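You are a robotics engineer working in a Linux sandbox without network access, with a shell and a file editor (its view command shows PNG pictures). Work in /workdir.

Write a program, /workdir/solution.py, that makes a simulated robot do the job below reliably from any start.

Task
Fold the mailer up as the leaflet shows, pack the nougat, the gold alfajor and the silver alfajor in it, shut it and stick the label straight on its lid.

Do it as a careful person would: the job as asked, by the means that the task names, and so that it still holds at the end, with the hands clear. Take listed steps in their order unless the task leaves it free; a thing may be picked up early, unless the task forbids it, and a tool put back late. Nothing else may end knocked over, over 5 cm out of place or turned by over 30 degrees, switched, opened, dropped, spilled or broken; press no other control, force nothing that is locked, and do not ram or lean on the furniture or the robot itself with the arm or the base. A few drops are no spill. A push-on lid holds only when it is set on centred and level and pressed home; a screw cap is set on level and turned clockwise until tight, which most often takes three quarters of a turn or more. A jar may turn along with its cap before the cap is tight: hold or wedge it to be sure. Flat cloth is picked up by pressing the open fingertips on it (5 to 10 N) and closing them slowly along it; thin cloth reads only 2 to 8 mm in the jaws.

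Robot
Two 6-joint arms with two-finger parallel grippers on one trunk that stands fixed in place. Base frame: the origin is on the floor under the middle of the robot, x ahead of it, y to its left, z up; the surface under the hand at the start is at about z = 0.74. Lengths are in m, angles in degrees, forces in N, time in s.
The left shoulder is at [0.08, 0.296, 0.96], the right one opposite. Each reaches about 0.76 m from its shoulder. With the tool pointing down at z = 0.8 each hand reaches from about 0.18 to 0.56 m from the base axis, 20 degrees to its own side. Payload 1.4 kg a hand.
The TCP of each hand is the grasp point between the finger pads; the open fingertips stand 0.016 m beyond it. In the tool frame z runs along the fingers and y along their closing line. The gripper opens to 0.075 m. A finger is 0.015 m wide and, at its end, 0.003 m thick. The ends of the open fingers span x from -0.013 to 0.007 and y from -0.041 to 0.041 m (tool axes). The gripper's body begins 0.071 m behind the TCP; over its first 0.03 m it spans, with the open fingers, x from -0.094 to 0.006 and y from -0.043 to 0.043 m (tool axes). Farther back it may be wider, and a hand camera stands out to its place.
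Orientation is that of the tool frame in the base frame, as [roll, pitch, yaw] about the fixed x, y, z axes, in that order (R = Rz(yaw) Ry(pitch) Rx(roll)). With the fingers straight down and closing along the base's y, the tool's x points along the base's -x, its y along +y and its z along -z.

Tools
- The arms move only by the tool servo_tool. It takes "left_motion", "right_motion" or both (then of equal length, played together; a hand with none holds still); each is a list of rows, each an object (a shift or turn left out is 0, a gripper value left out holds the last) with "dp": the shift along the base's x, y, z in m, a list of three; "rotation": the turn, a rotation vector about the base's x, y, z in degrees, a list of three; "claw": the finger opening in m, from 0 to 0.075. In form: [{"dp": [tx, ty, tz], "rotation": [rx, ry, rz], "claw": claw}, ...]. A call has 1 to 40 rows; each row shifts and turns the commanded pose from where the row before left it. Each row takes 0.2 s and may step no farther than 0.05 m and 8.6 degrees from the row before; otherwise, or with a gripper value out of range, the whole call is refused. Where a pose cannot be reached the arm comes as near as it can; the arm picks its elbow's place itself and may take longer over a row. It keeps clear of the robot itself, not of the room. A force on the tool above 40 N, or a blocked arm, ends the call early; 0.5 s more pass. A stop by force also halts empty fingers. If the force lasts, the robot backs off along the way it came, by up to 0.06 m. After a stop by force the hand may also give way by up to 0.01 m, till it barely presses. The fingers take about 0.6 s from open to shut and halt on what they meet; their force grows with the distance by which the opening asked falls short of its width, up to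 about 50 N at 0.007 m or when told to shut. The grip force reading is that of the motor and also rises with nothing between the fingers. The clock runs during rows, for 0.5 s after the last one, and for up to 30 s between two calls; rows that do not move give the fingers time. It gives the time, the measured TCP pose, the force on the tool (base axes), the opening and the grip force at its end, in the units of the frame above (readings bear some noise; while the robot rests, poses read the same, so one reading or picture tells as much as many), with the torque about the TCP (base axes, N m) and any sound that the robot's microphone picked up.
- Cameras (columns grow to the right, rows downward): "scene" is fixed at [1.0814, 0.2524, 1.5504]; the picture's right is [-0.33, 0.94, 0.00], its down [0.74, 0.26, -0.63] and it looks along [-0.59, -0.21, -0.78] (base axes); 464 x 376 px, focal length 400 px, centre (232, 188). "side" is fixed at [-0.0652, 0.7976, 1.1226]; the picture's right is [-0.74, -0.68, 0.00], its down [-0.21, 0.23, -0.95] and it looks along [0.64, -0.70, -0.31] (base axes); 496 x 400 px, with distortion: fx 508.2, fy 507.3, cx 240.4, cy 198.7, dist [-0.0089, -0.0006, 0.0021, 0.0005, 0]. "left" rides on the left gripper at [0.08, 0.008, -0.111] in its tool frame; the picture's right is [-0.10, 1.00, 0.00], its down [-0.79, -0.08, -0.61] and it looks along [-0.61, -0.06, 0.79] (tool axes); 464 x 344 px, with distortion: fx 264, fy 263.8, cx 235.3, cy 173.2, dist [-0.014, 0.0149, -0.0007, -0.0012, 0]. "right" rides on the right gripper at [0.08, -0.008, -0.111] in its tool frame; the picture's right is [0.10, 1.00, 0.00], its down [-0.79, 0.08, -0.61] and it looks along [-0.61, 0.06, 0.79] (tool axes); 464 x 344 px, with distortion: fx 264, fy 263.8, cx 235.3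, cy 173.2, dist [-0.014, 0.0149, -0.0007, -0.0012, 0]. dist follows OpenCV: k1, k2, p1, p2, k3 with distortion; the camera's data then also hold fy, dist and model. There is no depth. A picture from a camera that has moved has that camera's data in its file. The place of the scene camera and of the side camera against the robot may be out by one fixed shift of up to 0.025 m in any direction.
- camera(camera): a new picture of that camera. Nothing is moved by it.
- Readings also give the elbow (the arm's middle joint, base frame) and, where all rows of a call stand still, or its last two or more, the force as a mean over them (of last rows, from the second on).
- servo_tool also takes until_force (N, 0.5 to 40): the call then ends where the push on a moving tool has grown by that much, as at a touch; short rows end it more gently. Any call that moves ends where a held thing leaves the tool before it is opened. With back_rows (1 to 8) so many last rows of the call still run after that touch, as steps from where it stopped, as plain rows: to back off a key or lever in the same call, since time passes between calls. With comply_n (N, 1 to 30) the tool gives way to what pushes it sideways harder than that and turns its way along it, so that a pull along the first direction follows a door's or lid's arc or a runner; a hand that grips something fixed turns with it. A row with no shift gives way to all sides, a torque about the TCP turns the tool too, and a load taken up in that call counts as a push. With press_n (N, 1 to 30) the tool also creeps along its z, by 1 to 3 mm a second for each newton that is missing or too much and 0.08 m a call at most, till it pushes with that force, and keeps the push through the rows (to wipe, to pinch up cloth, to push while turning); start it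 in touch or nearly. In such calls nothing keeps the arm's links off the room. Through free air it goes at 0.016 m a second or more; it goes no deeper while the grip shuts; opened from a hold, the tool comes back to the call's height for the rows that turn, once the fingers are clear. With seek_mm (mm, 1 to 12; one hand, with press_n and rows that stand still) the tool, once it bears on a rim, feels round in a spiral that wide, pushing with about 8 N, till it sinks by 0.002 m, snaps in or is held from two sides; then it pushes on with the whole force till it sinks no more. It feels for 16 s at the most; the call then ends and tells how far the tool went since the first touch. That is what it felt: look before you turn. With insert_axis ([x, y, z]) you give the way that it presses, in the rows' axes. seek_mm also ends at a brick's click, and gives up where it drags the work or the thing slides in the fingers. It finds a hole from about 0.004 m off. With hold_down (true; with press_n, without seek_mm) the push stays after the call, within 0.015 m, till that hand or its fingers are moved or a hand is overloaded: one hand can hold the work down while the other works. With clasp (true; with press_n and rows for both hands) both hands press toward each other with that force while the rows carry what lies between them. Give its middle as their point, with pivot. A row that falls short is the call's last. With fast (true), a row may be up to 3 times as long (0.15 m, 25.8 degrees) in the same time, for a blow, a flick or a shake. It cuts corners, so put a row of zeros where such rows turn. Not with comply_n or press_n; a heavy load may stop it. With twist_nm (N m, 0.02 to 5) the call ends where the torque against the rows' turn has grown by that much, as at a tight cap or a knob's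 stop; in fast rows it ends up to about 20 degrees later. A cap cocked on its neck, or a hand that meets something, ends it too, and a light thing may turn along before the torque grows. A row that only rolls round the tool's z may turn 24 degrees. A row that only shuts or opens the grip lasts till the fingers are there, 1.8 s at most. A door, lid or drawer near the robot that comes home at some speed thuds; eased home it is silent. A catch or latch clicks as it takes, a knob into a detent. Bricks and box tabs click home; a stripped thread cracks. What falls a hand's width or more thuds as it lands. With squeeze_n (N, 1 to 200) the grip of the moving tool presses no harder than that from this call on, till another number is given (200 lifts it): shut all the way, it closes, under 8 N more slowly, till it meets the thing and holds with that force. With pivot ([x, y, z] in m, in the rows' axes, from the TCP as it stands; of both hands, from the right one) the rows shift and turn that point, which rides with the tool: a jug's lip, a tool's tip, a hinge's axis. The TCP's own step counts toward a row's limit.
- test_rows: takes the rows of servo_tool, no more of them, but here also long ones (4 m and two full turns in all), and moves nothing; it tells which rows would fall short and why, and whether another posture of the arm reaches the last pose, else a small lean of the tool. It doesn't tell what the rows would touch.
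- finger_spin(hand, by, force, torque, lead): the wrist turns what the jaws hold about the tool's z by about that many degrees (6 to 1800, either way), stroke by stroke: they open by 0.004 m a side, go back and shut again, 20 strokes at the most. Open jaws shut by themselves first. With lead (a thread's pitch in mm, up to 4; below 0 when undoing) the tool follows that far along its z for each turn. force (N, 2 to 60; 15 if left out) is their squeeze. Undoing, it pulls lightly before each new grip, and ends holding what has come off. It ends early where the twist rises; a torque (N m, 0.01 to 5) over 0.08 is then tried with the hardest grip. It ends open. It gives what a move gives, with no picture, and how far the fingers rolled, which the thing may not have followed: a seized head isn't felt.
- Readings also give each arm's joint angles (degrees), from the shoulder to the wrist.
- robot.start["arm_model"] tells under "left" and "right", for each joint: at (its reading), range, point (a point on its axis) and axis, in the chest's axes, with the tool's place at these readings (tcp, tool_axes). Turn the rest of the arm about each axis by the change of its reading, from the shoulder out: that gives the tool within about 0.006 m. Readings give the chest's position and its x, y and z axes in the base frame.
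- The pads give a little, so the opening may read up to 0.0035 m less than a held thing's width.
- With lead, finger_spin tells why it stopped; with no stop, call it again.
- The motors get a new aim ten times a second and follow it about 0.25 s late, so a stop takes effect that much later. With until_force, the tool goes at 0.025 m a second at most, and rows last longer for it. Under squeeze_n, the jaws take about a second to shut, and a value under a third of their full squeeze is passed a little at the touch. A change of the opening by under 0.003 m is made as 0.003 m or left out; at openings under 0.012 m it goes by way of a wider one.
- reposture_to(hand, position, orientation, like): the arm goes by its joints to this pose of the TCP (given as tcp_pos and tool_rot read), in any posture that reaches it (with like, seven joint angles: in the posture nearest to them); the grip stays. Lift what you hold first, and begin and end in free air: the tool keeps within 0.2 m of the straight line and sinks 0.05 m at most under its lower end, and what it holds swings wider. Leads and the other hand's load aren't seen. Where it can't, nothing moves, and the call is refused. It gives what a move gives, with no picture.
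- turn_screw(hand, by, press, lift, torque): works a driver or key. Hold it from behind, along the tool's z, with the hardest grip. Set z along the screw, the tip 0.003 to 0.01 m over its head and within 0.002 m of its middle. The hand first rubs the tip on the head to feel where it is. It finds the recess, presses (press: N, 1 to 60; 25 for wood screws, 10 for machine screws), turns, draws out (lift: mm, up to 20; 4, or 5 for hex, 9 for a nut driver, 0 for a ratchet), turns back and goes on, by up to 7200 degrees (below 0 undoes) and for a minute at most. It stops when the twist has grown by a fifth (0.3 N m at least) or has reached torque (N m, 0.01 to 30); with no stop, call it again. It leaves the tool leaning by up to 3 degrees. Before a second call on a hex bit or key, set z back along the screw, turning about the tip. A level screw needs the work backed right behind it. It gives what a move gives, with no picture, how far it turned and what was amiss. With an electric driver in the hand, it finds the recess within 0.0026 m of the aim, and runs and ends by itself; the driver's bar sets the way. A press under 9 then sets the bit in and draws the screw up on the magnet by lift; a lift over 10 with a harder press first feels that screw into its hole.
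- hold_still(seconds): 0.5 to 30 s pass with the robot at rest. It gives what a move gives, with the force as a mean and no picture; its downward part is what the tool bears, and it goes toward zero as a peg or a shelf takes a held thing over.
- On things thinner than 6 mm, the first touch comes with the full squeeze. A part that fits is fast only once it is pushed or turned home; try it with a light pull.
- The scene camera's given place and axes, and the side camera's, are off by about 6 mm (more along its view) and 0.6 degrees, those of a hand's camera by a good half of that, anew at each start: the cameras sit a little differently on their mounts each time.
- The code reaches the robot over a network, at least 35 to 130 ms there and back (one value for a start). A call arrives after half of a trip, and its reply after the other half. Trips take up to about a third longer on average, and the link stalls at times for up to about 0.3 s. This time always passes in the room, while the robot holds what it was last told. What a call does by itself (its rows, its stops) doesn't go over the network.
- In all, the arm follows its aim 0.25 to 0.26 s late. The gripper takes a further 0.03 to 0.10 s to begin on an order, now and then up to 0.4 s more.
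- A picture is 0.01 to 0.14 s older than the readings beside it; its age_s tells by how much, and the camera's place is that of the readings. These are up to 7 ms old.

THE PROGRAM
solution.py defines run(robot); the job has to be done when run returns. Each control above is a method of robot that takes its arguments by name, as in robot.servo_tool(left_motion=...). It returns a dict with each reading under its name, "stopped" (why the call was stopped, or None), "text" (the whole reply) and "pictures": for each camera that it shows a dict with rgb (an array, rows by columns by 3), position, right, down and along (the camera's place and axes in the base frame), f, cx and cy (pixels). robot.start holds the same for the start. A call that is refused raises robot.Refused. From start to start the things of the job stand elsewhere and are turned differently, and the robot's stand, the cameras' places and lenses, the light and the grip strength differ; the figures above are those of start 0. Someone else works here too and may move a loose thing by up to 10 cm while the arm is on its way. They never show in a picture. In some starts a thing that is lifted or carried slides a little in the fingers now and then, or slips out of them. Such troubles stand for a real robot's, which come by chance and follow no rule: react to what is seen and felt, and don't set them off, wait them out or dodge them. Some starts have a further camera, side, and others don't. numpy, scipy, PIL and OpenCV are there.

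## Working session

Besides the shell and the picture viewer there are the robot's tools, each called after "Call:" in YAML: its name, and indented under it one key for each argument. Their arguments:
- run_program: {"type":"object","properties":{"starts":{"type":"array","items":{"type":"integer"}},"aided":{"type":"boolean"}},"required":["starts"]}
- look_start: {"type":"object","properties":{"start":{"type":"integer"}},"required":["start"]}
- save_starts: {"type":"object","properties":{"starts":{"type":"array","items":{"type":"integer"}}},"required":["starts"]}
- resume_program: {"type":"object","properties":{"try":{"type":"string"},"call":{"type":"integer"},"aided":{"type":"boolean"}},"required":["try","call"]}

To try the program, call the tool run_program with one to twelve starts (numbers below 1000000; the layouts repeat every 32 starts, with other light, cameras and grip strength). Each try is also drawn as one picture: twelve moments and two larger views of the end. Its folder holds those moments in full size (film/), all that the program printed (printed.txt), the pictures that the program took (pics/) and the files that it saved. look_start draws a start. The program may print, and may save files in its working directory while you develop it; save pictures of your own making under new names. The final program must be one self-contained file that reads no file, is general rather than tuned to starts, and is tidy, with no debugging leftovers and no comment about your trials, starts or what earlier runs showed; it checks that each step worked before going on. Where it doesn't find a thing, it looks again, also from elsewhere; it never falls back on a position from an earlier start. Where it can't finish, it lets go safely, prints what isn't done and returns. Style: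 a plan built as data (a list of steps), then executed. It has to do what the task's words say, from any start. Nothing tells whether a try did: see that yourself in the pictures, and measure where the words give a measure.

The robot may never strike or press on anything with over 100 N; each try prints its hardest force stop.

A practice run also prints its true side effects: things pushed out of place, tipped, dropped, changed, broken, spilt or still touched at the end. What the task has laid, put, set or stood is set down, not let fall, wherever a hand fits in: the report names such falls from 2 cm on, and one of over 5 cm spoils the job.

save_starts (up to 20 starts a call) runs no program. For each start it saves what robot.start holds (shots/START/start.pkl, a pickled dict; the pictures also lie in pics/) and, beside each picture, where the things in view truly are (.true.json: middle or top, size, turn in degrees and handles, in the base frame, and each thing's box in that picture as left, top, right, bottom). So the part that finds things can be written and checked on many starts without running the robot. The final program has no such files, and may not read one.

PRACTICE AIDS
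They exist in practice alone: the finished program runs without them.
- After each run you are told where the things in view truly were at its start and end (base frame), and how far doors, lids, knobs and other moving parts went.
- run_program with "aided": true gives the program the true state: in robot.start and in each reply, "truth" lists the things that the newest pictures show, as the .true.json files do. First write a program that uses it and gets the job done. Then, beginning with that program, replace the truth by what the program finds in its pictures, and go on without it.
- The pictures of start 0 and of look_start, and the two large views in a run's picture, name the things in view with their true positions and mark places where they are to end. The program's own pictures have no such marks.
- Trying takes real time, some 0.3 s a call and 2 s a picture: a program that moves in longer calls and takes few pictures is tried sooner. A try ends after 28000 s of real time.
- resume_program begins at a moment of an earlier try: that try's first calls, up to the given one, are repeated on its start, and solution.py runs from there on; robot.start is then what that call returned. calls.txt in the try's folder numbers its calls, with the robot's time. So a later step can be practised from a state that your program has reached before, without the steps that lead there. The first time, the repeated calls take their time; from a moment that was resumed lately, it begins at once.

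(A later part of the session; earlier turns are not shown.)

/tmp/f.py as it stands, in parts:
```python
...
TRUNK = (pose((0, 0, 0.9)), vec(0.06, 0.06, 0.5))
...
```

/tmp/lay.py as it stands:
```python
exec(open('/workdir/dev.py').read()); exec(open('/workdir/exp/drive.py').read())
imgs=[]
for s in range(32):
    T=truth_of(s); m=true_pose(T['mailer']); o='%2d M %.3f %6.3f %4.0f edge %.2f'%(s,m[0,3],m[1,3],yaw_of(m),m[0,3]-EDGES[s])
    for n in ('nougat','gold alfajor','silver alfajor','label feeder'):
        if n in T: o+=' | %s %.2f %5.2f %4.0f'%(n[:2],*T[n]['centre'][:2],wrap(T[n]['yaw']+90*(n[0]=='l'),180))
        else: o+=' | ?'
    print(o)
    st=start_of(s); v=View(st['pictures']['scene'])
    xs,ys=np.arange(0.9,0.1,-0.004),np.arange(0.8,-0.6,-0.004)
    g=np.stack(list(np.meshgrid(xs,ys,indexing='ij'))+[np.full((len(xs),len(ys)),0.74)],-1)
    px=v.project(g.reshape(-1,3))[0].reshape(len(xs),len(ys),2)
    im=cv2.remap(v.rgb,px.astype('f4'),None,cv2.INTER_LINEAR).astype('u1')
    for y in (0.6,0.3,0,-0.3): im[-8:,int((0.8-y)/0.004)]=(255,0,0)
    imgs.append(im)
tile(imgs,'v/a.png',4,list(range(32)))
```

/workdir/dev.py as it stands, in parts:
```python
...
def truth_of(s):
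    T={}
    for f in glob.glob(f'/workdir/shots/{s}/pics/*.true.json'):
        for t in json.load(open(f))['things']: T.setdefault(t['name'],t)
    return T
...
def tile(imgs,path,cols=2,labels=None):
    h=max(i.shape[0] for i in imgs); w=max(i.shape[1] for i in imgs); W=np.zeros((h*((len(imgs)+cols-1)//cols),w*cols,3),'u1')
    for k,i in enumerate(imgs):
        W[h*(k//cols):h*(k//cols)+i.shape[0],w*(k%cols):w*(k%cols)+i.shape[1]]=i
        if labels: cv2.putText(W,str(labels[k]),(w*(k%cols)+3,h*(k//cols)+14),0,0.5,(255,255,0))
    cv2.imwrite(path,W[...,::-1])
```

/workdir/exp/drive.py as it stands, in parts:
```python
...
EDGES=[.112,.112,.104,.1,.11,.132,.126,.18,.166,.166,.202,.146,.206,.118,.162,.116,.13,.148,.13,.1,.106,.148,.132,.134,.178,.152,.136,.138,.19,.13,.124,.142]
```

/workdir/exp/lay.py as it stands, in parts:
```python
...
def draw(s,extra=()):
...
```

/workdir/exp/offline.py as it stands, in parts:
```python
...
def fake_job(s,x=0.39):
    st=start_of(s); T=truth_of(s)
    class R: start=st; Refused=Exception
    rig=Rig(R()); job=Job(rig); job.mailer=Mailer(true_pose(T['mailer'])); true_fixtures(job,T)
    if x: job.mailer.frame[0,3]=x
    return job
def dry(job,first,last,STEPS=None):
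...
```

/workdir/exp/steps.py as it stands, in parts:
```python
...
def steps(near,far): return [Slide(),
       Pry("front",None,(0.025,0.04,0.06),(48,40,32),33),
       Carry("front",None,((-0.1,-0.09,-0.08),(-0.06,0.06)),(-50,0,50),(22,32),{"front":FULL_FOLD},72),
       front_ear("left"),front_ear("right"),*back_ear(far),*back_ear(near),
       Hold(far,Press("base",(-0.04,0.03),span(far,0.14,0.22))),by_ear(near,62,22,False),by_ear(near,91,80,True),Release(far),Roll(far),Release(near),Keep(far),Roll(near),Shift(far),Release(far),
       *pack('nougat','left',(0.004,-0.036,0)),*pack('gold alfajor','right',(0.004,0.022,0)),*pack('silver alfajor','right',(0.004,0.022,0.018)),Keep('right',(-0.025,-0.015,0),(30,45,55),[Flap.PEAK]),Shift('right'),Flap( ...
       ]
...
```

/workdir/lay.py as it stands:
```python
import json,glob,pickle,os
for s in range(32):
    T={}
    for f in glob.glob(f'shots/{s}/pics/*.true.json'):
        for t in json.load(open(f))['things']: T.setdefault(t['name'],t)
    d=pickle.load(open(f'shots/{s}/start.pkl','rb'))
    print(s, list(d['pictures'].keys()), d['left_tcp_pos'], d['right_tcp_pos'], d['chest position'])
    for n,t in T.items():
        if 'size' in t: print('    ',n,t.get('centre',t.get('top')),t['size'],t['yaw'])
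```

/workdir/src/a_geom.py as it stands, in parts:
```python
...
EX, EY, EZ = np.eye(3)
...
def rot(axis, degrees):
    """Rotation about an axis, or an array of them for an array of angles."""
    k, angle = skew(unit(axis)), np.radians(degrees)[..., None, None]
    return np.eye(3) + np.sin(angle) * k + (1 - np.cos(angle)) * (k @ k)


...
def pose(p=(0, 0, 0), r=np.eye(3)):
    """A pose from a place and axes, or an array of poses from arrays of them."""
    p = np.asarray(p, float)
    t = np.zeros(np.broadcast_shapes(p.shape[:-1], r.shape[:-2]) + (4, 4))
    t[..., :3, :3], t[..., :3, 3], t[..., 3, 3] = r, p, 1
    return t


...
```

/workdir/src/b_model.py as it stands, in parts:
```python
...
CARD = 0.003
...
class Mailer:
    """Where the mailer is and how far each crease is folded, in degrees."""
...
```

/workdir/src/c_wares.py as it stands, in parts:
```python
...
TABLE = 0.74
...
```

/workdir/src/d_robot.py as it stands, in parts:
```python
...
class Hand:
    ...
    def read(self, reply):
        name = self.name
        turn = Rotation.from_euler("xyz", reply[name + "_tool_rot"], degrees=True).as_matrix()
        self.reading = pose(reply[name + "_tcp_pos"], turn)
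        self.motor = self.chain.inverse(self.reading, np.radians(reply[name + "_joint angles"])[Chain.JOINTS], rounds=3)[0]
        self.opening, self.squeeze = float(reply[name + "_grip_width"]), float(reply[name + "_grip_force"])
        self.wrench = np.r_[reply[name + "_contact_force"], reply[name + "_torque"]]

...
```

```bash
cd /workdir; sed -n 260,478p src/h_fold.py
```

```text
            start[job.other(hand)], hold = self.holds.script(job, p, job.other(hand))
        there = [Moment("start", mailer, start), *hold, Moment("around", mailer, {hand: around}),
                 Moment("shut", taken, {hand: grip(taken).but(force=NO_FORCE)}), Moment("fold", taken, {hand: grip(taken)}),
                 *(Moment("fold", shape, {hand: grip(shape)}) for shape in shapes_between(taken, peak))]
        if self.keep:
            return there + [Moment("keep", peak, {hand: grip(peak).but(force=-10 * EZ)})]
        return there + [*(Moment("ease", shape, {hand: grip(shape)}) for shape in shapes_between(peak, rest, 35)),
                        Moment("ease", rest, {hand: loose.but(claw=0.0)}), Moment("leave", rest, {hand: loose}), Moment("leave", rest, {hand: loose.back(clear)})]

    def run(self, job, script, hand, flip, lag):
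        script, rig = script(), job.rig
        if self.holds:
            self.holds.take(job, script, job.other(hand))
        job.play(script, "around", 0.06)
        job.play(script, "shut", 0.02)
        rig.grip(hand, 0.0)
        trace("  opening", hand.opening)  #dev
        caught = 0.001 < hand.opening < 0.005
        if not caught:
            rig.move({hand: [stop_of(script, "around", hand), script[0].stops[hand]]}, 0.08)
        elif self.keep:
            job.play(script, "fold", 0.08)
            job.play(script, "keep", 0.05)
            job.kept.append(hand)
        else:
            job.play(script, "fold", 0.08)
            rig.wait(DWELL)
            show_move(job, "dwell", [hand])  #dev
            job.play(script, "ease", 0.1)
            rig.grip(hand, 2 * self.MARGIN)
            job.play(script, "leave", 0.08)
        if caught:
            job.mailer = script[-1].mailer
        if self.holds:
            self.holds.leave(job, script, job.other(hand))
        job.look({name: () if caught else range(0, 100, 10) for name in self.peak}, shift=0.015, turn=4, reach=32)


class Roll:
    """Rolls a side strip over the ears. The hand that keeps hold tips the mailer so that a fingertip gets under the strip.
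    With the jaws open, one tip then backs the outer wall and the other takes the inner wall round. The jaws bring the tabs
    over their slots, and the gripper's body presses on the wall till they click home."""

    tries = 3

    def __init__(self, side):
        self.side, self.s, self.clicked = side, SIDES[side], False
        self.parts = tuple(f"{side} {part}" for part in ("outer", "top", "inner", "front ear", "back ear"))

    def done(self, job):
        return self.clicked

    def ways(self, job):
        return [(job.rig.hands[self.side], tilt) for tilt in ((22, 30, 14) if job.mailer[self.parts[0]] < 30 else (0,))]

    def ranges(self, job, hand, tilt):
        return {"low u": (-0.012, 0.01, 0.025), "u": (0.025, 0.03, 0.032), "low pitch": (0, 25, 50), "pitch": (42, 45, 47),
                "low roll": (35, 48, 60), "roll": (30, 45, 50)}

    def script(self, job, p, hand, tilt):
        mailer, s, keeper = job.mailer, self.s, job.other(hand)
        outer, top, inner, *ears = self.parts
        opposite = keeper.name + " outer"

        def section_of(shape, panel, v, w):
            """A point of the strip: how far inside the outer wall's crease, and how high."""
            _, v, z = apply(inv(mailer.frame), shape.point(panel, 0, s * v, w))
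            return vec(HALF_WIDTH - s * v, z)

        def stop(backing, folding, force=(0, 0), low=""):
            """From the places of both fingertips, in the same terms."""
            (a, z), (across, up) = np.moveaxis((backing + folding) / 2, -1, 0), np.moveaxis(folding - backing, -1, 0)
            axes = rot(EX, -s * np.degrees(np.arctan2(up, across))) @ facing(0, p[low + "pitch"])
            point = np.stack(np.broadcast_arrays(p[low + "u"], s * (HALF_WIDTH - a), z), -1)
            return Stop(mailer.frame @ tool_at(point, axes, vec(0.004, 0, TIP)), np.hypot(across, up),
                        mailer.frame[:3, :3] @ vec(0, -s * force[0], force[1]), self.parts)

        def shape(wall, fold=0):
            return mailer.folded({outer: wall, top: max(mailer[top], min(fold, 90)), inner: max(mailer[inner], fold - 90),
                                  **{ear: max(mailer[ear], wall) for ear in ears}})

        def slant(degrees):
            return np.stack([np.cos(np.radians(degrees)), np.sin(np.radians(degrees))], -1)

        def tipped(phase, wall, angle, v, w):
            """The mailer tipped about its opposite crease, with the shut fingers beside a point of the strip."""
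            motion = turn_about(apply(mailer.frame, CREASE_POINT[INDEX[opposite]]), mailer.frame[:3, 0], s * angle)
            state = shape(wall).folded({opposite: max(mailer[opposite], angle)}).moved(motion)
            tip = section_of(state, inner, v, w)
            return Moment(phase, state, {hand: stop(tip - 0.002 * slant(p["low roll"]), tip, low="low "), keeper: keeper.held().carried(motion)})

        def over(phase, fold, v, share, clear, force):
            """The folding tip on the inner wall, and the backing tip that far from the outer wall."""
            state, way = shape(90, fold), slant(p["roll"] * share)
            tip = section_of(state, inner, v, -0.0015)
            return Moment(phase, state, {hand: stop(tip - way * (tip[0] + clear) / way[..., :1], tip, force * slant(-fold))})

        begin = max(mailer[outer], 0)
        beside = tipped("tip", begin, tilt, 0.255, -0.015)
        upright, locked = shape(88), shape(90, 180).folded({"front": 90})
        tip = section_of(upright, inner, 0.205, -0.0015)
        shut = stop(vec(-0.0015, 0.034), vec(0.0083, 0.034)).but(claw=0.0)
        return [Moment("start", mailer, {hand: beside.stops[hand].but(touch=())}), beside, tipped("under", begin, tilt, 0.205, -0.022),
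                tipped("under", begin, tilt, 0.198, -0.006), tipped("lift", max(begin, 25), tilt / 2, 0.2, -0.005),
                tipped("lift", max(begin, 55), 0, 0.203, -0.004), Moment("push", upright, {hand: stop(tip - 0.05 * slant(p["roll"]), tip, (2, 0))}),
                over("roll", 45, 0.205, 0.85, 0.016, 3.5), over("roll", 90, 0.21, 0.5, 0.012, 3.5), over("roll", 115, 0.213, 0.3, 0.008, 3.0),
                over("roll", 140, 0.208, 0.1, 0.004, 2.0), over("close", 158, 0.199, 0, 0.002, 1.0), over("close", 178, 0.187, 0, 0.0015, 0),
                Moment("shut", locked, {hand: shut.but(EZ * 0.022)}), Moment("down", locked, {hand: shut}),
                Moment("leave", locked, {hand: shut.but(claw=0.026)}), Moment("leave", locked, {hand: shut.but(EZ * 0.055, claw=0.026)})]

    def run(self, job, script, hand, tilt):
        script, rig = script(), job.rig
        job.play(script, "tip under lift push roll", 0.06)
        save(job, "r" + self.side[0])  #dev
        for _ in range(8):
            job.play(script, "close shut", 0.02, squeeze_n=10)
            rig.grip(hand, 0.0, squeeze_n=4)
            show_move(job, "sq %.4f %.0f" % (hand.opening, hand.squeeze), [hand])  #dev
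            if hand.opening < 0.007:
                break
            if hand.opening < 0.0108 and hand.squeeze < 15:
                self.clicked = self.press_home(job, hand, stop_of(script, "down", hand).but(-EZ * 0.012, spot=(0.006, 0, -0.071)))
                if self.clicked:
                    break
            rig.insist({hand: Stop(hand.goal)}, 0.04, jaws=False)
            rig.insist({hand: stop_of(script, "roll", hand)}, 0.04)
        rig.insist({hand: Stop(hand.goal)}, 0.04, jaws=False)
        rig.grip(hand, 0.026, squeeze_n=200)
        job.play(script, "leave", 0.08)
        job.mailer = script[-1].mailer if self.clicked else job.mailer
        job.look(shift=0.01, turn=3, reach=24)

    def press_home(self, job, hand, down):
        """The ears give way only slowly, so the push is kept up till the click and for a while after it."""
        rig, clicks = job.rig, job.rig.clicks
        rig.insist({hand: down.but(force=-24 * EZ)}, 0.04, jaws=False)
        for _ in range(10):
            rig.wait(3.0)
            show_move(job, "press %.0f %s" % (hand.squeeze, hand.wrench[:3]), [hand])  #dev
            if rig.clicks > clicks:
                rig.wait(8.0)
                show_move(job, "home", [hand])  #dev
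                return True
        return False


class Hold:
    """One hand keeps a flat panel pressed down."""

    def __init__(self, side, press):
        self.side, self.press = side, press

    def done(self, job):
        return job.rig.hands[self.side] in job.kept

    def ways(self, job):
        return [(job.rig.hands[self.side],)]

    def ranges(self, job, hand):
        return self.press.ranges(hand)

    def script(self, job, p, hand):
        start, hold = self.press.script(job, p, hand)
        return [Moment("start", job.mailer, {hand: start}), *hold, Moment("later", job.mailer.folded({"back": 90}), hold[-1].stops)]

    def run(self, job, script, hand):
        self.press.take(job, script(), hand)
        job.kept.append(hand)


class Release:
    """A hand that has kept hold lets go."""

    def __init__(self, side):
        self.side = side

    def done(self, job):
        return job.rig.hands[self.side] not in job.kept

    def perform(self, job):
        hand, rig = job.rig.hands[self.side], job.rig
        job.kept.remove(hand)
        rig.move({hand: Stop(hand.goal)}, 0.05)
        rig.grip(hand, hand.opening + 0.016)
        rig.move({hand: Stop(hand.goal).but(EZ * 0.06)}, 0.08)
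        show_move(job, "release", [hand])  #dev
        job.look({"back": range(50, 95, 8)})


class Keep:
    """One hand pinches a finished side wall and keeps the mailer pressed down, clear of the folds that are to come."""

    def __init__(self, side, us=(-0.025, -0.005, 0.015), pitches=(10, 30, 50), later=()):
        self.side, self.us, self.pitches, self.later = side, us, pitches, later

    def done(self, job):
        return job.rig.hands[self.side] in job.kept

    def ways(self, job):
        return [(job.rig.hands[self.side],)]

    def ranges(self, job, hand):
        return {"u": self.us, "pitch": self.pitches}

    def script(self, job, p, hand):
        frame, axes = job.mailer.frame, facing(0, p["pitch"])
        point = np.stack(np.broadcast_arrays(p["u"], hand.side * (HALF_WIDTH - 0.0034), 0.042), -1)
        foot = turned(np.swapaxes(axes, -1, -2), -0.042 * EZ) + EZ * TIP
        around = Stop(frame @ tool_at(point, axes, EZ * TIP), 0.03, touch=Roll(self.side).parts, spot=foot)
        keeping = {hand: around.but(claw=0.009, force=-10 * EZ)}
        return [Moment("start", job.mailer, {hand: around.but(EZ * 0.055)}), Moment("around", job.mailer, {hand: around}),
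                Moment("keep", job.mailer, keeping), *(Moment("later", job.mailer.folded(folds), keeping) for folds in self.later)]

    def run(self, job, script, hand):
        script = script()
        job.play(script, "around", 0.08)
        job.rig.grip(hand, 0.0)
        job.play(script, "keep", 0.05, jaws=False)
        job.kept.append(hand)
```

```bash
cd /workdir; cat exp/lay.py; sed -n 20,41p exp/offline.py; cat dev.py | head -30
```

```text
exec(open('/workdir/exp/offline.py').read().split("if __name__")[0])
exec([l for l in open('/workdir/exp/drive.py') if l.startswith('EDGES')][0])
def draw(s,extra=()):
    T=truth_of(s); S=330; im=np.full((250,360,3),255,'u1')
    px=lambda P: np.round(np.c_[(0.5-np.asarray(P)[:,1])*S,(0.85-np.asarray(P)[:,0])*S]).astype(np.int32)
    F=true_pose(T['mailer']); e=F[0,3]-EDGES[s]
    cv2.line(im,*map(tuple,px([[e,1],[e,-1]])),(150,100,50),1)
    for o in OUTLINES: cv2.fillPoly(im,[px(apply(F,o))],(90,190,190))
    for G in extra:
        for o in OUTLINES: cv2.polylines(im,[px(apply(G,o))],True,(0,0,200))
    for n,c in (('label feeder',(70,70,70)),('label',(200,200,255)),('nougat',(200,0,0)),('gold alfajor',(220,170,0)),('silver alfajor',(150,150,150)),('leaflet',(0,150,0))):
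        if n in T:
            t=T[n]; G=pose(t['centre'],rot(EZ,t['yaw'])); a,b=np.array(t['size'][:2])/2
            if 'alfajor' in n: cv2.circle(im,tuple(px([t['centre']])[0]),int(a*S),c,-1)
            elif n=='leaflet': cv2.polylines(im,[px(apply(G,[(a,b,0),(-a,b,0),(-a,-b,0),(a,-b,0)]))],True,c)
            else: cv2.fillPoly(im,[px(apply(G,[(a,b,0),(-a,b,0),(-a,-b,0),(a,-b,0)]))],c)
    for y in (0.3,-0.3,0): cv2.circle(im,tuple(px([[0.11,y]])[0]),3,(0,0,0),-1)
    cv2.drawMarker(im,tuple(px([[0.425,0]])[0]),(255,0,255),0,8)
    cv2.putText(im,'%d %.2f %.2f %d e%.2f'%(s,*F[:2,3],yaw_of(F),e),(3,12),0,0.42,(0,0,0)); cv2.rectangle(im,(0,0),(359,249),(0,0,0)); return im
if __name__=='__main__':
    tile([draw(s) for s in range(32)],'/tmp/m.png',5)
    print([ (s,truth_of(s)['leaflet']) for s in range(32) if 'leaflet' in truth_of(s)][:3]); print([s for s in range(32) if 'leaflet' not in truth_of(s)])
                job.mailer=m.mailer
                for h,st in m.stops.items(): h.motor=h.solve(st.tool)[0]; h.goal=st.tool; h.claw=float(st.claw); h.load=st.load(); h.touch=st.touch
            if getattr(a,'keep',0) or isinstance(a,(Keep,Hold)): job.kept.append(way[0])
            if a.done(job): break
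        out.append((k,w,way[0].name[0]))
    return out
def dry2(job,acts):
    class R: n=0
    if job.rig.robot is None: job.rig.robot=R()
    for a in acts:
        if isinstance(a,Release): job.kept.remove(job.rig.hands[a.side]); continue
        worst,p,way=job.plan(a)
        for m in a.script(job,p,*way):
            if m.phase=='later': continue
            job.mailer=m.mailer
            for h,st in m.stops.items(): h.motor=h.solve(st.tool)[0]-h.offset; h.goal=st.tool; h.claw=float(st.claw); h.load=st.load(); h.touch=st.touch
        if getattr(a,'keep',0) or isinstance(a,(Keep,Hold)): job.kept.append(way[0])
if __name__=='__main__':
  first,last=map(int,sys.argv[1].split(':'))
  for s in map(int,sys.argv[2:]):
    job=fake_job(s); print('start',s,job.mailer.frame[:2,3],round(yaw_of(job.mailer.frame)))
    dry(job,first,last)
import pickle,json,glob,os,sys,time
for f in sorted(glob.glob('/workdir/src/*.py')): exec(compile(open(f).read(),f,'exec'))
exec(open('/workdir/devhead.py').read())
def truth_of(s):
    T={}
    for f in glob.glob(f'/workdir/shots/{s}/pics/*.true.json'):
        for t in json.load(open(f))['things']: T.setdefault(t['name'],t)
    return T
def start_of(s): return pickle.load(open(f'/workdir/shots/{s}/start.pkl','rb'))
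def true_frame(m): return pose([*m['centre'][:2],0.7415],rot(EZ,m['yaw']+90))
def overlay(view,mailer,scale=2,flip=False):
    img=cv2.resize(view.rgb.astype('u1'),None,fx=scale,fy=scale,interpolation=cv2.INTER_CUBIC)
    hid=cv2.resize(view.hidden,None,fx=scale,fy=scale); cs,_=cv2.findContours(hid,cv2.RETR_LIST,cv2.CHAIN_APPROX_NONE); cv2.drawContours(img,cs,-1,(90,90,255),1)
    if mailer is not None:
        poses=mailer.poses(); P=np.einsum("nij,nj->ni",poses[EDGE_OWNER,:3,:3],EDGE_POINT)+poses[EDGE_OWNER,:3,3]
        f,r=cast(poses,view.pose[:3,3],P); uv,z=view.project(P); vis=(r>1-0.005/np.maximum(z,.01))&(z>0.02)
        for u in uv[vis]: cv2.circle(img,tuple(np.round((u+.5)*scale-.5).astype(int)),0,(255,255,0),-1)
        o,pts,px,n,w=outline_in(view,poses)
        if len(px):
            off,found,seen=find_rims(view,px,n,3)
            for u,f in zip(px,found&(abs(off)<1.5)): cv2.circle(img,tuple(np.round((u+.5)*scale-.5).astype(int)),1,(0,255,0) if f else (255,0,0),-1)
    return np.ascontiguousarray(img[::-1,::-1]) if flip else img
def tile(imgs,path,cols=2,labels=None):
    h=max(i.shape[0] for i in imgs); w=max(i.shape[1] for i in imgs); W=np.zeros((h*((len(imgs)+cols-1)//cols),w*cols,3),'u1')
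    for k,i in enumerate(imgs):
        W[h*(k//cols):h*(k//cols)+i.shape[0],w*(k%cols):w*(k%cols)+i.shape[1]]=i
        if labels: cv2.putText(W,str(labels[k]),(w*(k%cols)+3,h*(k//cols)+14),0,0.5,(255,255,0))
    cv2.imwrite(path,W[...,::-1])
```

```bash
cd /workdir; cat > /tmp/t3.py <<'E'
src=open('/workdir/exp/lay.py').read().split("if __name__=='__main__':\n    tile")[0]
exec(src)
tile([draw(s,[pose((max(0.38,truth_of(s)['mailer']['centre'][0]-EDGES[s]+0.07),0.10,0.74))]) for s in range(32)],'/tmp/m.png',5)
E
python3 /tmp/t3.py
```

```text
(no output)
```

View /tmp/m.png

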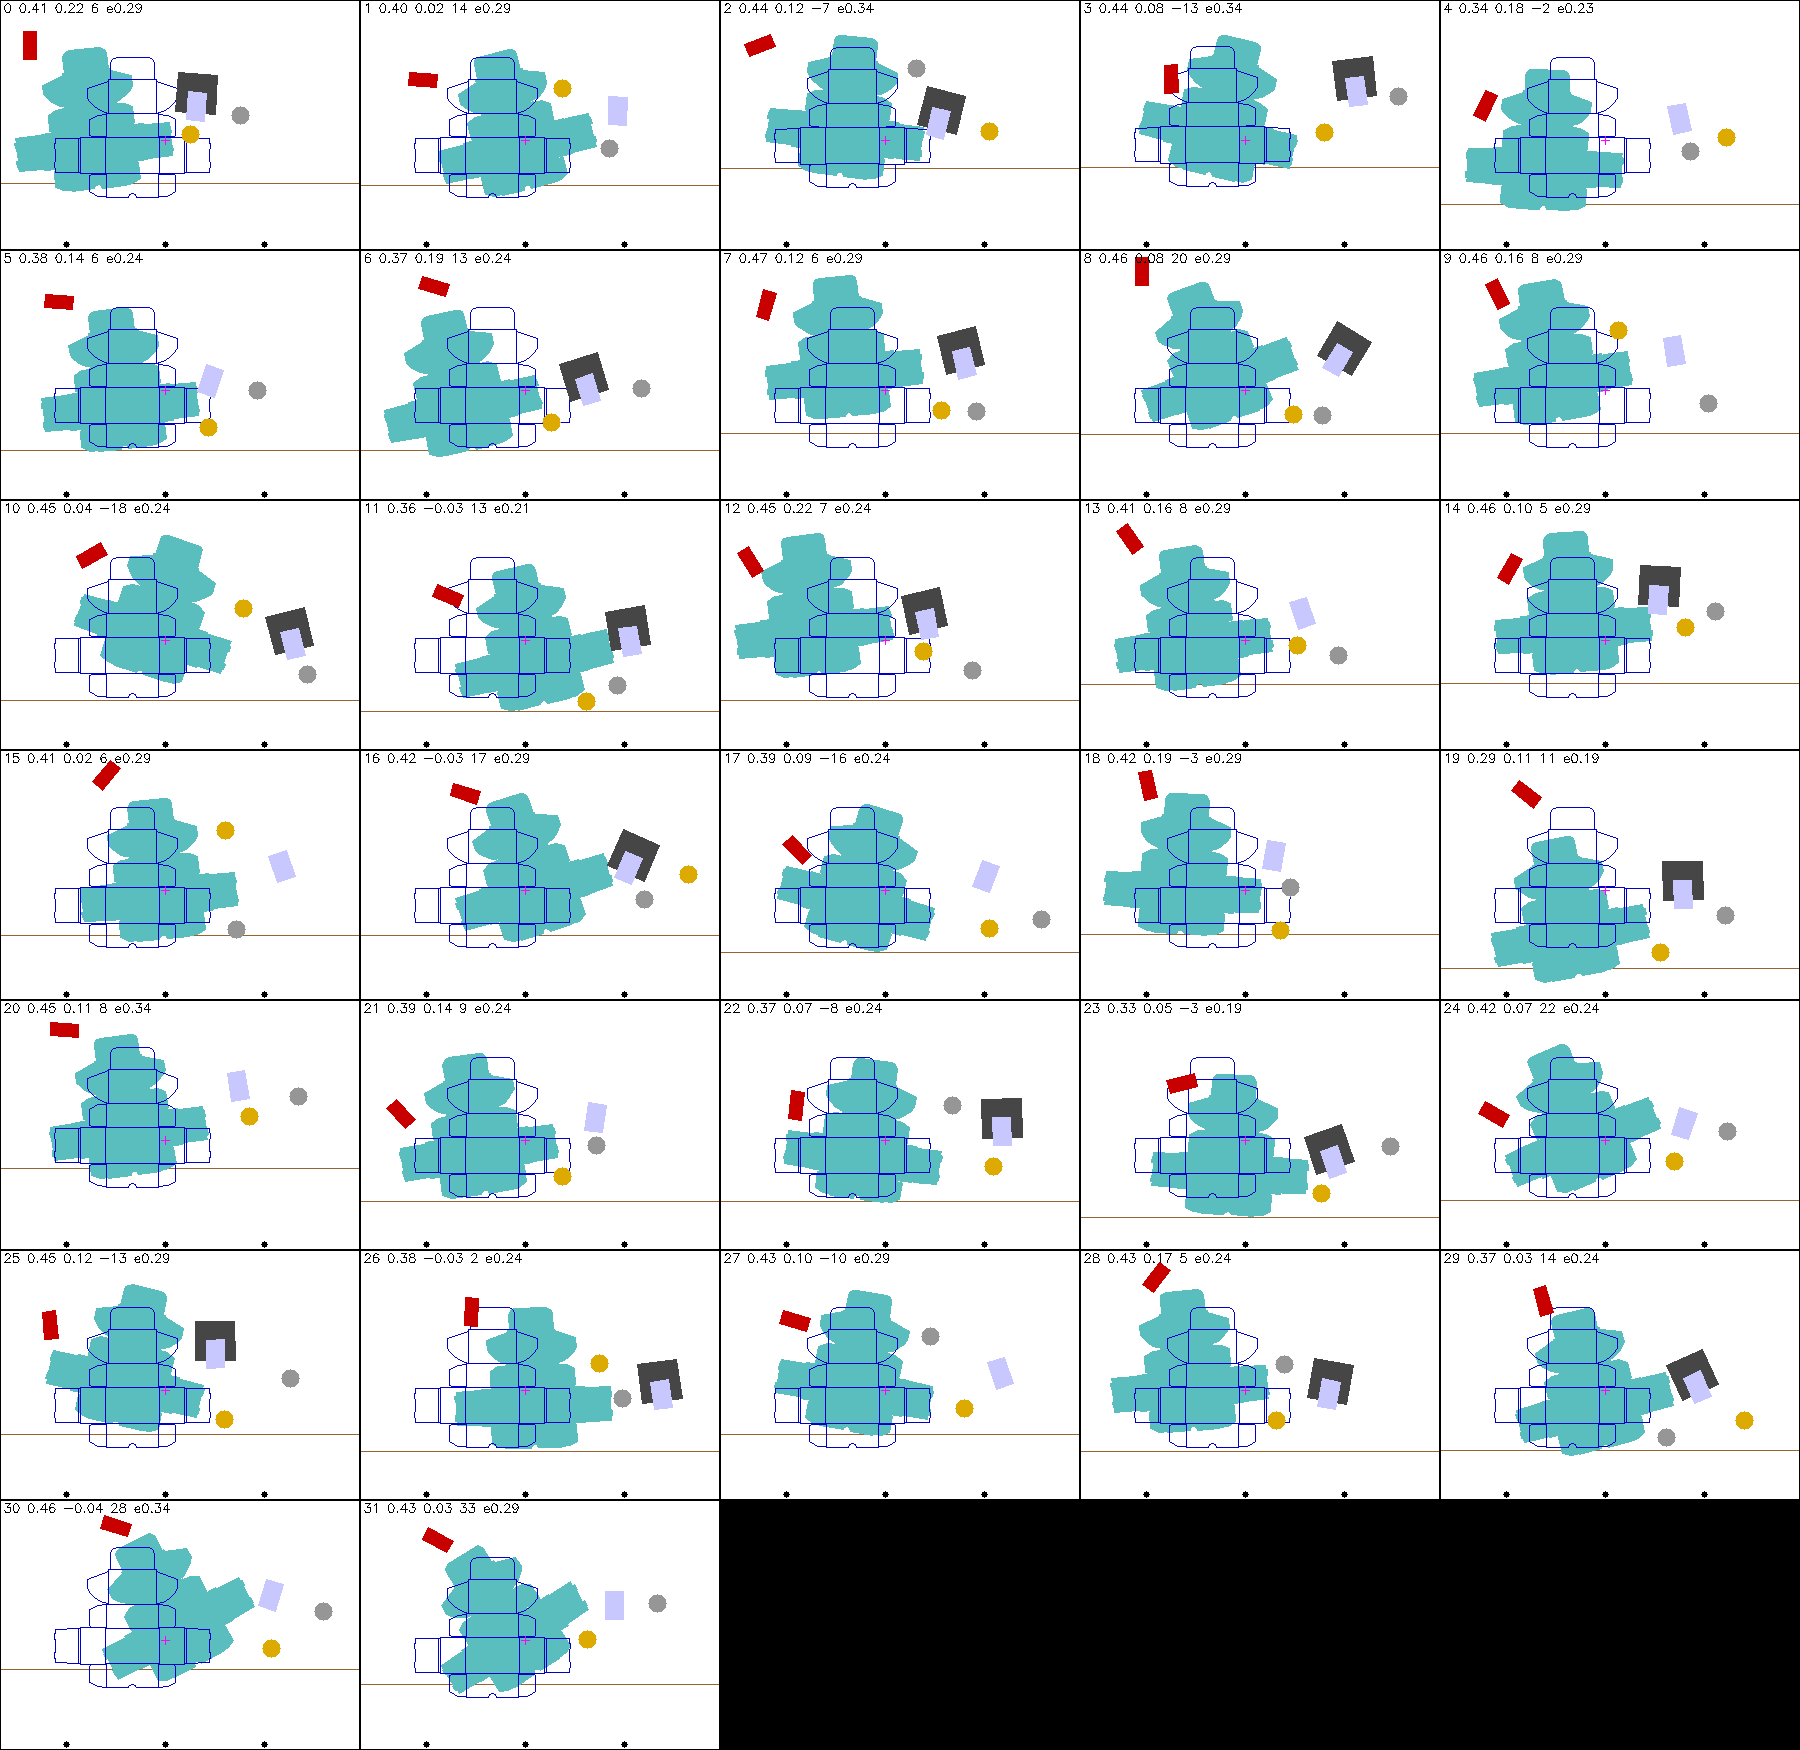

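```bash
cd /workdir; cat > exp/map1.py <<'E'
exec(open('/workdir/exp/offline.py').read().split("if __name__")[0])
import itertools
QUIET=True
k=int(sys.argv[1])
P=[(x,y,a) for x in (0.38,0.41,0.35) for y in (0.10,0.03,0.17,0.22,-0.02,0.135,0.065) for a in (0,-10,10)]
for x,y,a in P[k::2]:
    job=fake_job(14); job.things={}; job.fixtures={'trunk':TRUNK}; job.mailer=Mailer(pose((x,y,TABLE+CARD/2),rot(EZ,a))); t=time.time()
    out=dry(job,1,17,steps('left','right'))
    print('%.2f %5.2f %3d |'%(x,y,a),' '.join('%d%s:%s'%(n,h,('%.2f'%w if w>0.75 else '-')) for n,w,h in out),'%.0fs'%(time.time()-t),flush=True)
E
export OMP_NUM_THREADS=1 OPENBLAS_NUM_THREADS=1; nohup nice python3 exp/map1.py 0 > /tmp/map0 2>&1 &
export OMP_NUM_THREADS=1 OPENBLAS_NUM_THREADS=1; nohup nice python3 exp/map1.py 1 > /tmp/map1 2>&1 &
sleep 1; cat src/i_pack.py src/k_label.py
```

```text
# ---------------------------------------------------------------- packing

GENTLE = 3.5


class Drag:
    """Draws a thing that lies too far off nearer, under a fingertip."""

    tries, PRESS, STROKE = 6, 3.5, 0.12

    def __init__(self, name, side):
        self.name, self.side, self.ignores = name, side, (name,)

    def done(self, job):
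        return job.plan(Pick(self.name, self.side))[0] < 0.7

    def ways(self, job):
        return [(job.rig.hands[self.side],)]

    def ranges(self, job, hand):
        return {"turn": (-100, 100), "lean": (10, 35, 64)}

    def look(self, job):
        job.find(self.name)

    def script(self, job, p, hand):
        thing = job.things[self.name]
        top = apply(thing.frame, EZ * thing.halves[2])
        way = (job.handy_place(hand) - top) * (1, 1, 0)
        axes = rot(rot(EZ, bearing(hand, top)) @ EY, -p["lean"]) @ facing(bearing(hand, top) + p["turn"])
        down = Stop(tool_at(top, axes, foremost(axes, -EZ)), 0.0, -self.PRESS * EZ)
        pulling = down.but(force=self.PRESS * (0.5 * unit(way) - EZ))
        there = pulling.but(unit(way) * min(self.STROKE, np.linalg.norm(way)))
        stops = [("start", down.but(EZ * 0.05, force=NO_FORCE)), ("near", down.but(EZ * 0.008, force=NO_FORCE)), ("press", down.but(force=NO_FORCE)),
                 ("press", down), ("drag", pulling), ("drag", there), ("leave", there.but(force=NO_FORCE)), ("leave", there.but(EZ * 0.06, force=NO_FORCE))]
        return [Moment(phase, job.mailer, {hand: stop}) for phase, stop in stops]

    def run(self, job, script, hand):
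        script = script()
        job.play(script, "near", 0.08)
        job.rig.settle([hand], 0.0015, 2)
        job.play(script, "press", 0.02)
        job.play(script, "drag", 0.04)
        job.play(script, "leave", 0.08)
        job.find(self.name)


class Pick:
    """Takes a thing off the table with a gentle grip."""

    tries = 3

    def __init__(self, name, side):
        self.name, self.side, self.ignores = name, side, (name,)

    def done(self, job):
        return job.rig.hands[self.side].carries is not None

    def ways(self, job):
        return [(job.rig.hands[self.side],)]

    def ranges(self, job, hand):
        return {"turn": (-110, 110), "pitch": (24, 34, 38)}

    def look(self, job):
        job.find(self.name)

    def script(self, job, p, hand):
        thing = job.things[self.name]
        centre = thing.frame[:3, 3]
        heading = bearing(hand, centre) + p["turn"]
        axes = facing(heading if thing.round else heading + wrap(yaw_of(thing.frame) - heading, 180), p["pitch"])
        tool = tool_at(centre, axes, vec(-0.002, 0, TIP - 0.004))
        tool[..., 2, 3] = tool_at(EZ * (centre[2] - thing.halves[2] + 0.003), axes, vec(0.007, 0, TIP))[..., 2, 3]
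        around = Stop(tool, min(0.075, 2 * thing.halves[1] + 0.024), touch=("table",))
        held = around.but(claw=2 * thing.halves[1])
        stops = [("start", around.but(EZ * 0.06)), ("near", around.but(EZ * 0.022)), ("around", around), ("lift", held.but(EZ * 0.01)), ("lift", held.but(EZ * 0.1))]
        return [Moment(phase, job.mailer, {hand: stop}) for phase, stop in stops]

    def run(self, job, script, hand):
        script, thing, rig = script(), job.things[self.name], job.rig
        job.play(script, "near", 0.08)
        rig.settle([hand], 0.0015, 2)
        job.play(script, "around", 0.04)
        rig.grip(hand, 0.0, squeeze_n=GENTLE)
        grip = inv(hand.tool()) @ thing.frame
        grip[1, 3] = 0
        trace("  opening", hand.opening, hand.squeeze)  #dev
        if thing.fits(hand.opening):
            job.play(script, "lift", 0.08, jaws=False)
        if thing.fits(hand.opening):
            hand.carries, hand.grip = job.things.pop(self.name), grip
        else:
            rig.grip(hand, 0.075, squeeze_n=200)
            rig.move({hand: script[0].stops[hand]}, 0.08)


class Put:
    """Sets the thing that a hand carries down in the box."""

    tries = 1

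    def __init__(self, name, side, place):
        self.name, self.side, self.place = name, side, place

    def done(self, job):
        return job.rig.hands[self.side].carries is None

    def ways(self, job):
        return [(job.rig.hands[self.side],)]

    def ranges(self, job, hand):
        taken = math.degrees(math.acos(-hand.grip[2, 2]))
        return {"heading": (-20, 0, 20) if hand.carries.round else (-4, 0, 4), "pitch": (taken - 8, taken, taken + 8), "roll": (-10, 0, 10)}

    def script(self, job, p, hand):
        thing, frame = hand.carries, job.mailer.frame
        axes = facing(yaw_of(frame) + p["heading"], p["pitch"], p["roll"])
        sunk = np.abs((axes @ hand.grip[:3, :3])[..., 2, :]) @ thing.halves
        tool = tool_at(apply(frame, self.place) + scaled(sunk + CARD / 2 + 0.002, EZ), axes, hand.grip[:3, 3])
        down = Stop(tool, 2 * thing.halves[1], touch=("base", *job.things))
        loose, out = down.but(claw=down.claw + 0.008), apply(frame, (-0.01, 0.5 * self.place[1], 0.105)) - apply(frame, self.place)
        stops = [("start", down.but(out)), ("down", down.but(EZ * 0.05)), ("down", down.but(EZ * 0.012)), ("set", down),
                 ("leave", loose.but(EZ * 0.025)), ("leave", loose.but(out))]
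        return [Moment(phase, job.mailer, {hand: stop}) for phase, stop in stops[:4] + [("open", loose)] + stops[4:]]

    def run(self, job, script, hand):
        script, thing, rig = script(), hand.carries, job.rig
        job.play(script, "down", 0.06, jaws=False)
        rig.settle([hand], 0.0015, 2)
        job.play(script, "set", 0.03, jaws=False)
        place = hand.tool() @ hand.grip
        rig.grip(hand, stop_of(script, "open", hand).claw, squeeze_n=200)
        thing.frame = pose((*place[:2, 3], TABLE + CARD + self.place[2] + thing.halves[2]), rot(EZ, yaw_of(place)))
        job.things[self.name], hand.carries = thing, None
        job.play(script, "leave", 0.06)


# ---------------------------------------------------------------- the label



def label_place(mailer, turn):
    """The label's frame on the lid; its x points from the end that the fingers hold to the far one."""
    return mailer.frame @ pose((0.002, -0.021, HEIGHT + CARD / 2), rot(EZ, turn))


def dab(job, place, along, p, opening=0.0):
    """A hand presses the label on with its fingertips."""
    axes = facing(yaw_of(job.mailer.frame) + p["heading"], p["pitch"], p["roll"])
    spot = vec(0.007, 0, TIP) if opening else foremost(axes, -EZ)
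    return Stop(tool_at(apply(place, EX * along), axes, spot), opening, -6 * EZ, ("lid",), spot)


def laying(job, p, hand, grip, turn):
    """The moments in which a label, held with this grip, is laid on the lid and held down while the fingers leave it."""
    place, other = label_place(job.mailer, turn), job.other(hand)
    held = Stop(place @ turn_about(EX * LABEL_LENGTH / 2, EY, p["slope"]) @ np.linalg.inv(grip), 0.0, touch=("lid", "front"))
    loose, down = held.but(EZ * 0.004, claw=0.008), dab(job, place, LABEL_LENGTH / 2 - 0.012, p)
    light = down.but(force=NO_FORCE)
    stops = [("start", {hand: held.but(EZ * 0.025), other: light.but(EZ * 0.075)}), ("near", {hand: held.but(EZ * 0.01), other: light.but(EZ * 0.02)}),
             ("lay", {hand: held}), ("press", {other: light}), ("press", {other: down}), ("loose", {hand: loose}), ("out", {hand: loose.back(0.045)}),
             ("leave", {other: light}), ("leave", {other: light.but(EZ * 0.04)})]
    return [Moment(phase, job.mailer, stop) for phase, stop in stops]


LAYING_RANGES = {"slope": (6, 8, 22), "heading": (-140, 140), "pitch": (-10, 10, 45), "roll": (-35, 0, 35)}


class Peel:
    """Pinches the end of the label that juts out from the feeder, with a grip that also serves to lay it, and peels it off."""

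    tries, OPENING, BITE = 3, 0.022, 0.018
    name = "label"  #dev

    def done(self, job):
        return any(hand.carries == "label" for hand in job.rig.hands.values())

    def ways(self, job):
        return [(hand, flip, turn) for hand in (job.rig.right, job.rig.left) for turn in (0, 180) for flip in (1, -1)]

    def ranges(self, job, *way):
        return {"aim": (-92, 92), "dip": (6, 8, 20), "v": (-0.015, 0, 0.015), **LAYING_RANGES}

    def held(self, p, flip, dip):
        """The tool's pose in the label's frame."""
        tip = np.stack(np.broadcast_arrays(self.BITE - LABEL_LENGTH / 2 - 0.007 * np.abs(np.sin(np.radians(p["aim"]))), p["v"], 0), -1)
        return tool_at(tip, rot(EZ, p["aim"]) @ rot(EY, dip) @ np.array([flip * EY, flip * EZ, EX]).T, EZ * TIP)

    def script(self, job, p, hand, flip, turn):
        around = Stop(job.label @ self.held(p, flip, p["dip"]), self.OPENING, touch=("label feeder",))
        shut, along = around.but(claw=0.0), job.label[:3, 0]
        stops = [("start", around.but(-along * 0.03)), ("around", around), ("shut", shut), ("peel", shut.but(EZ * 0.06))]
        return [Moment(phase, job.mailer, {hand: stop}) for phase, stop in stops] + \
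            [Moment("later", job.mailer, moment.stops) for moment in laying(job, p, hand, np.linalg.inv(self.held(p, flip, 0 * p["dip"])), turn)[2::2]]

    def run(self, job, script, hand, flip, turn):
        script, rig = script(), job.rig
        job.play(script, "around", 0.04)
        rig.settle([hand], 0.001, 2)
        job.play(script, "shut", 0.02)
        rig.grip(hand, 0.0)
        shots(job)  #dev
        grip = inv(hand.tool()) @ job.label
        flat = np.array([unit(grip[:3, 0] * (1, 0, 1)), np.cross(flip * EY, unit(grip[:3, 0] * (1, 0, 1))), flip * EY]).T
        hand.carries, hand.grip = "label", pose(grip[:3, 3] * (1, 0, 1), flat)
        save(job, "gripped")  #dev
        PEEL(job, hand)  #dev


class Stick:
    """Lays the label on the lid. The other hand holds its far end down while the fingers let go of the near one."""

    tries = 1
    name = "label"  #dev

    def done(self, job):
        return not any(hand.carries for hand in job.rig.hands.values())

    def ways(self, job):
        return [(hand, turn) for hand in job.rig.hands.values() if hand.carries for turn in (0, 180)]

    def ranges(self, job, *way):
        return LAYING_RANGES

    def script(self, job, p, hand, turn):
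        return laying(job, p, hand, hand.grip, turn)

    def run(self, job, script, hand, turn):
        script, rig = script(), job.rig
        shots(job)  #dev
        job.play(script, "near", 0.06)
        rig.settle([hand], 0.001, 3)
        job.play(script, "lay", 0.02)
        shots(job)  #dev
        job.play(script, "press", 0.03)
        rig.wait(1.0)
        shots(job)  #dev
        job.play(script, "loose", 0.02)
        shots(job)  #dev
        job.play(script, "out", 0.03)
        shots(job)  #dev
        hand.carries, job.label = None, label_place(job.mailer, turn)
        job.play(script, "leave", 0.06)
        shots(job)  #dev
```

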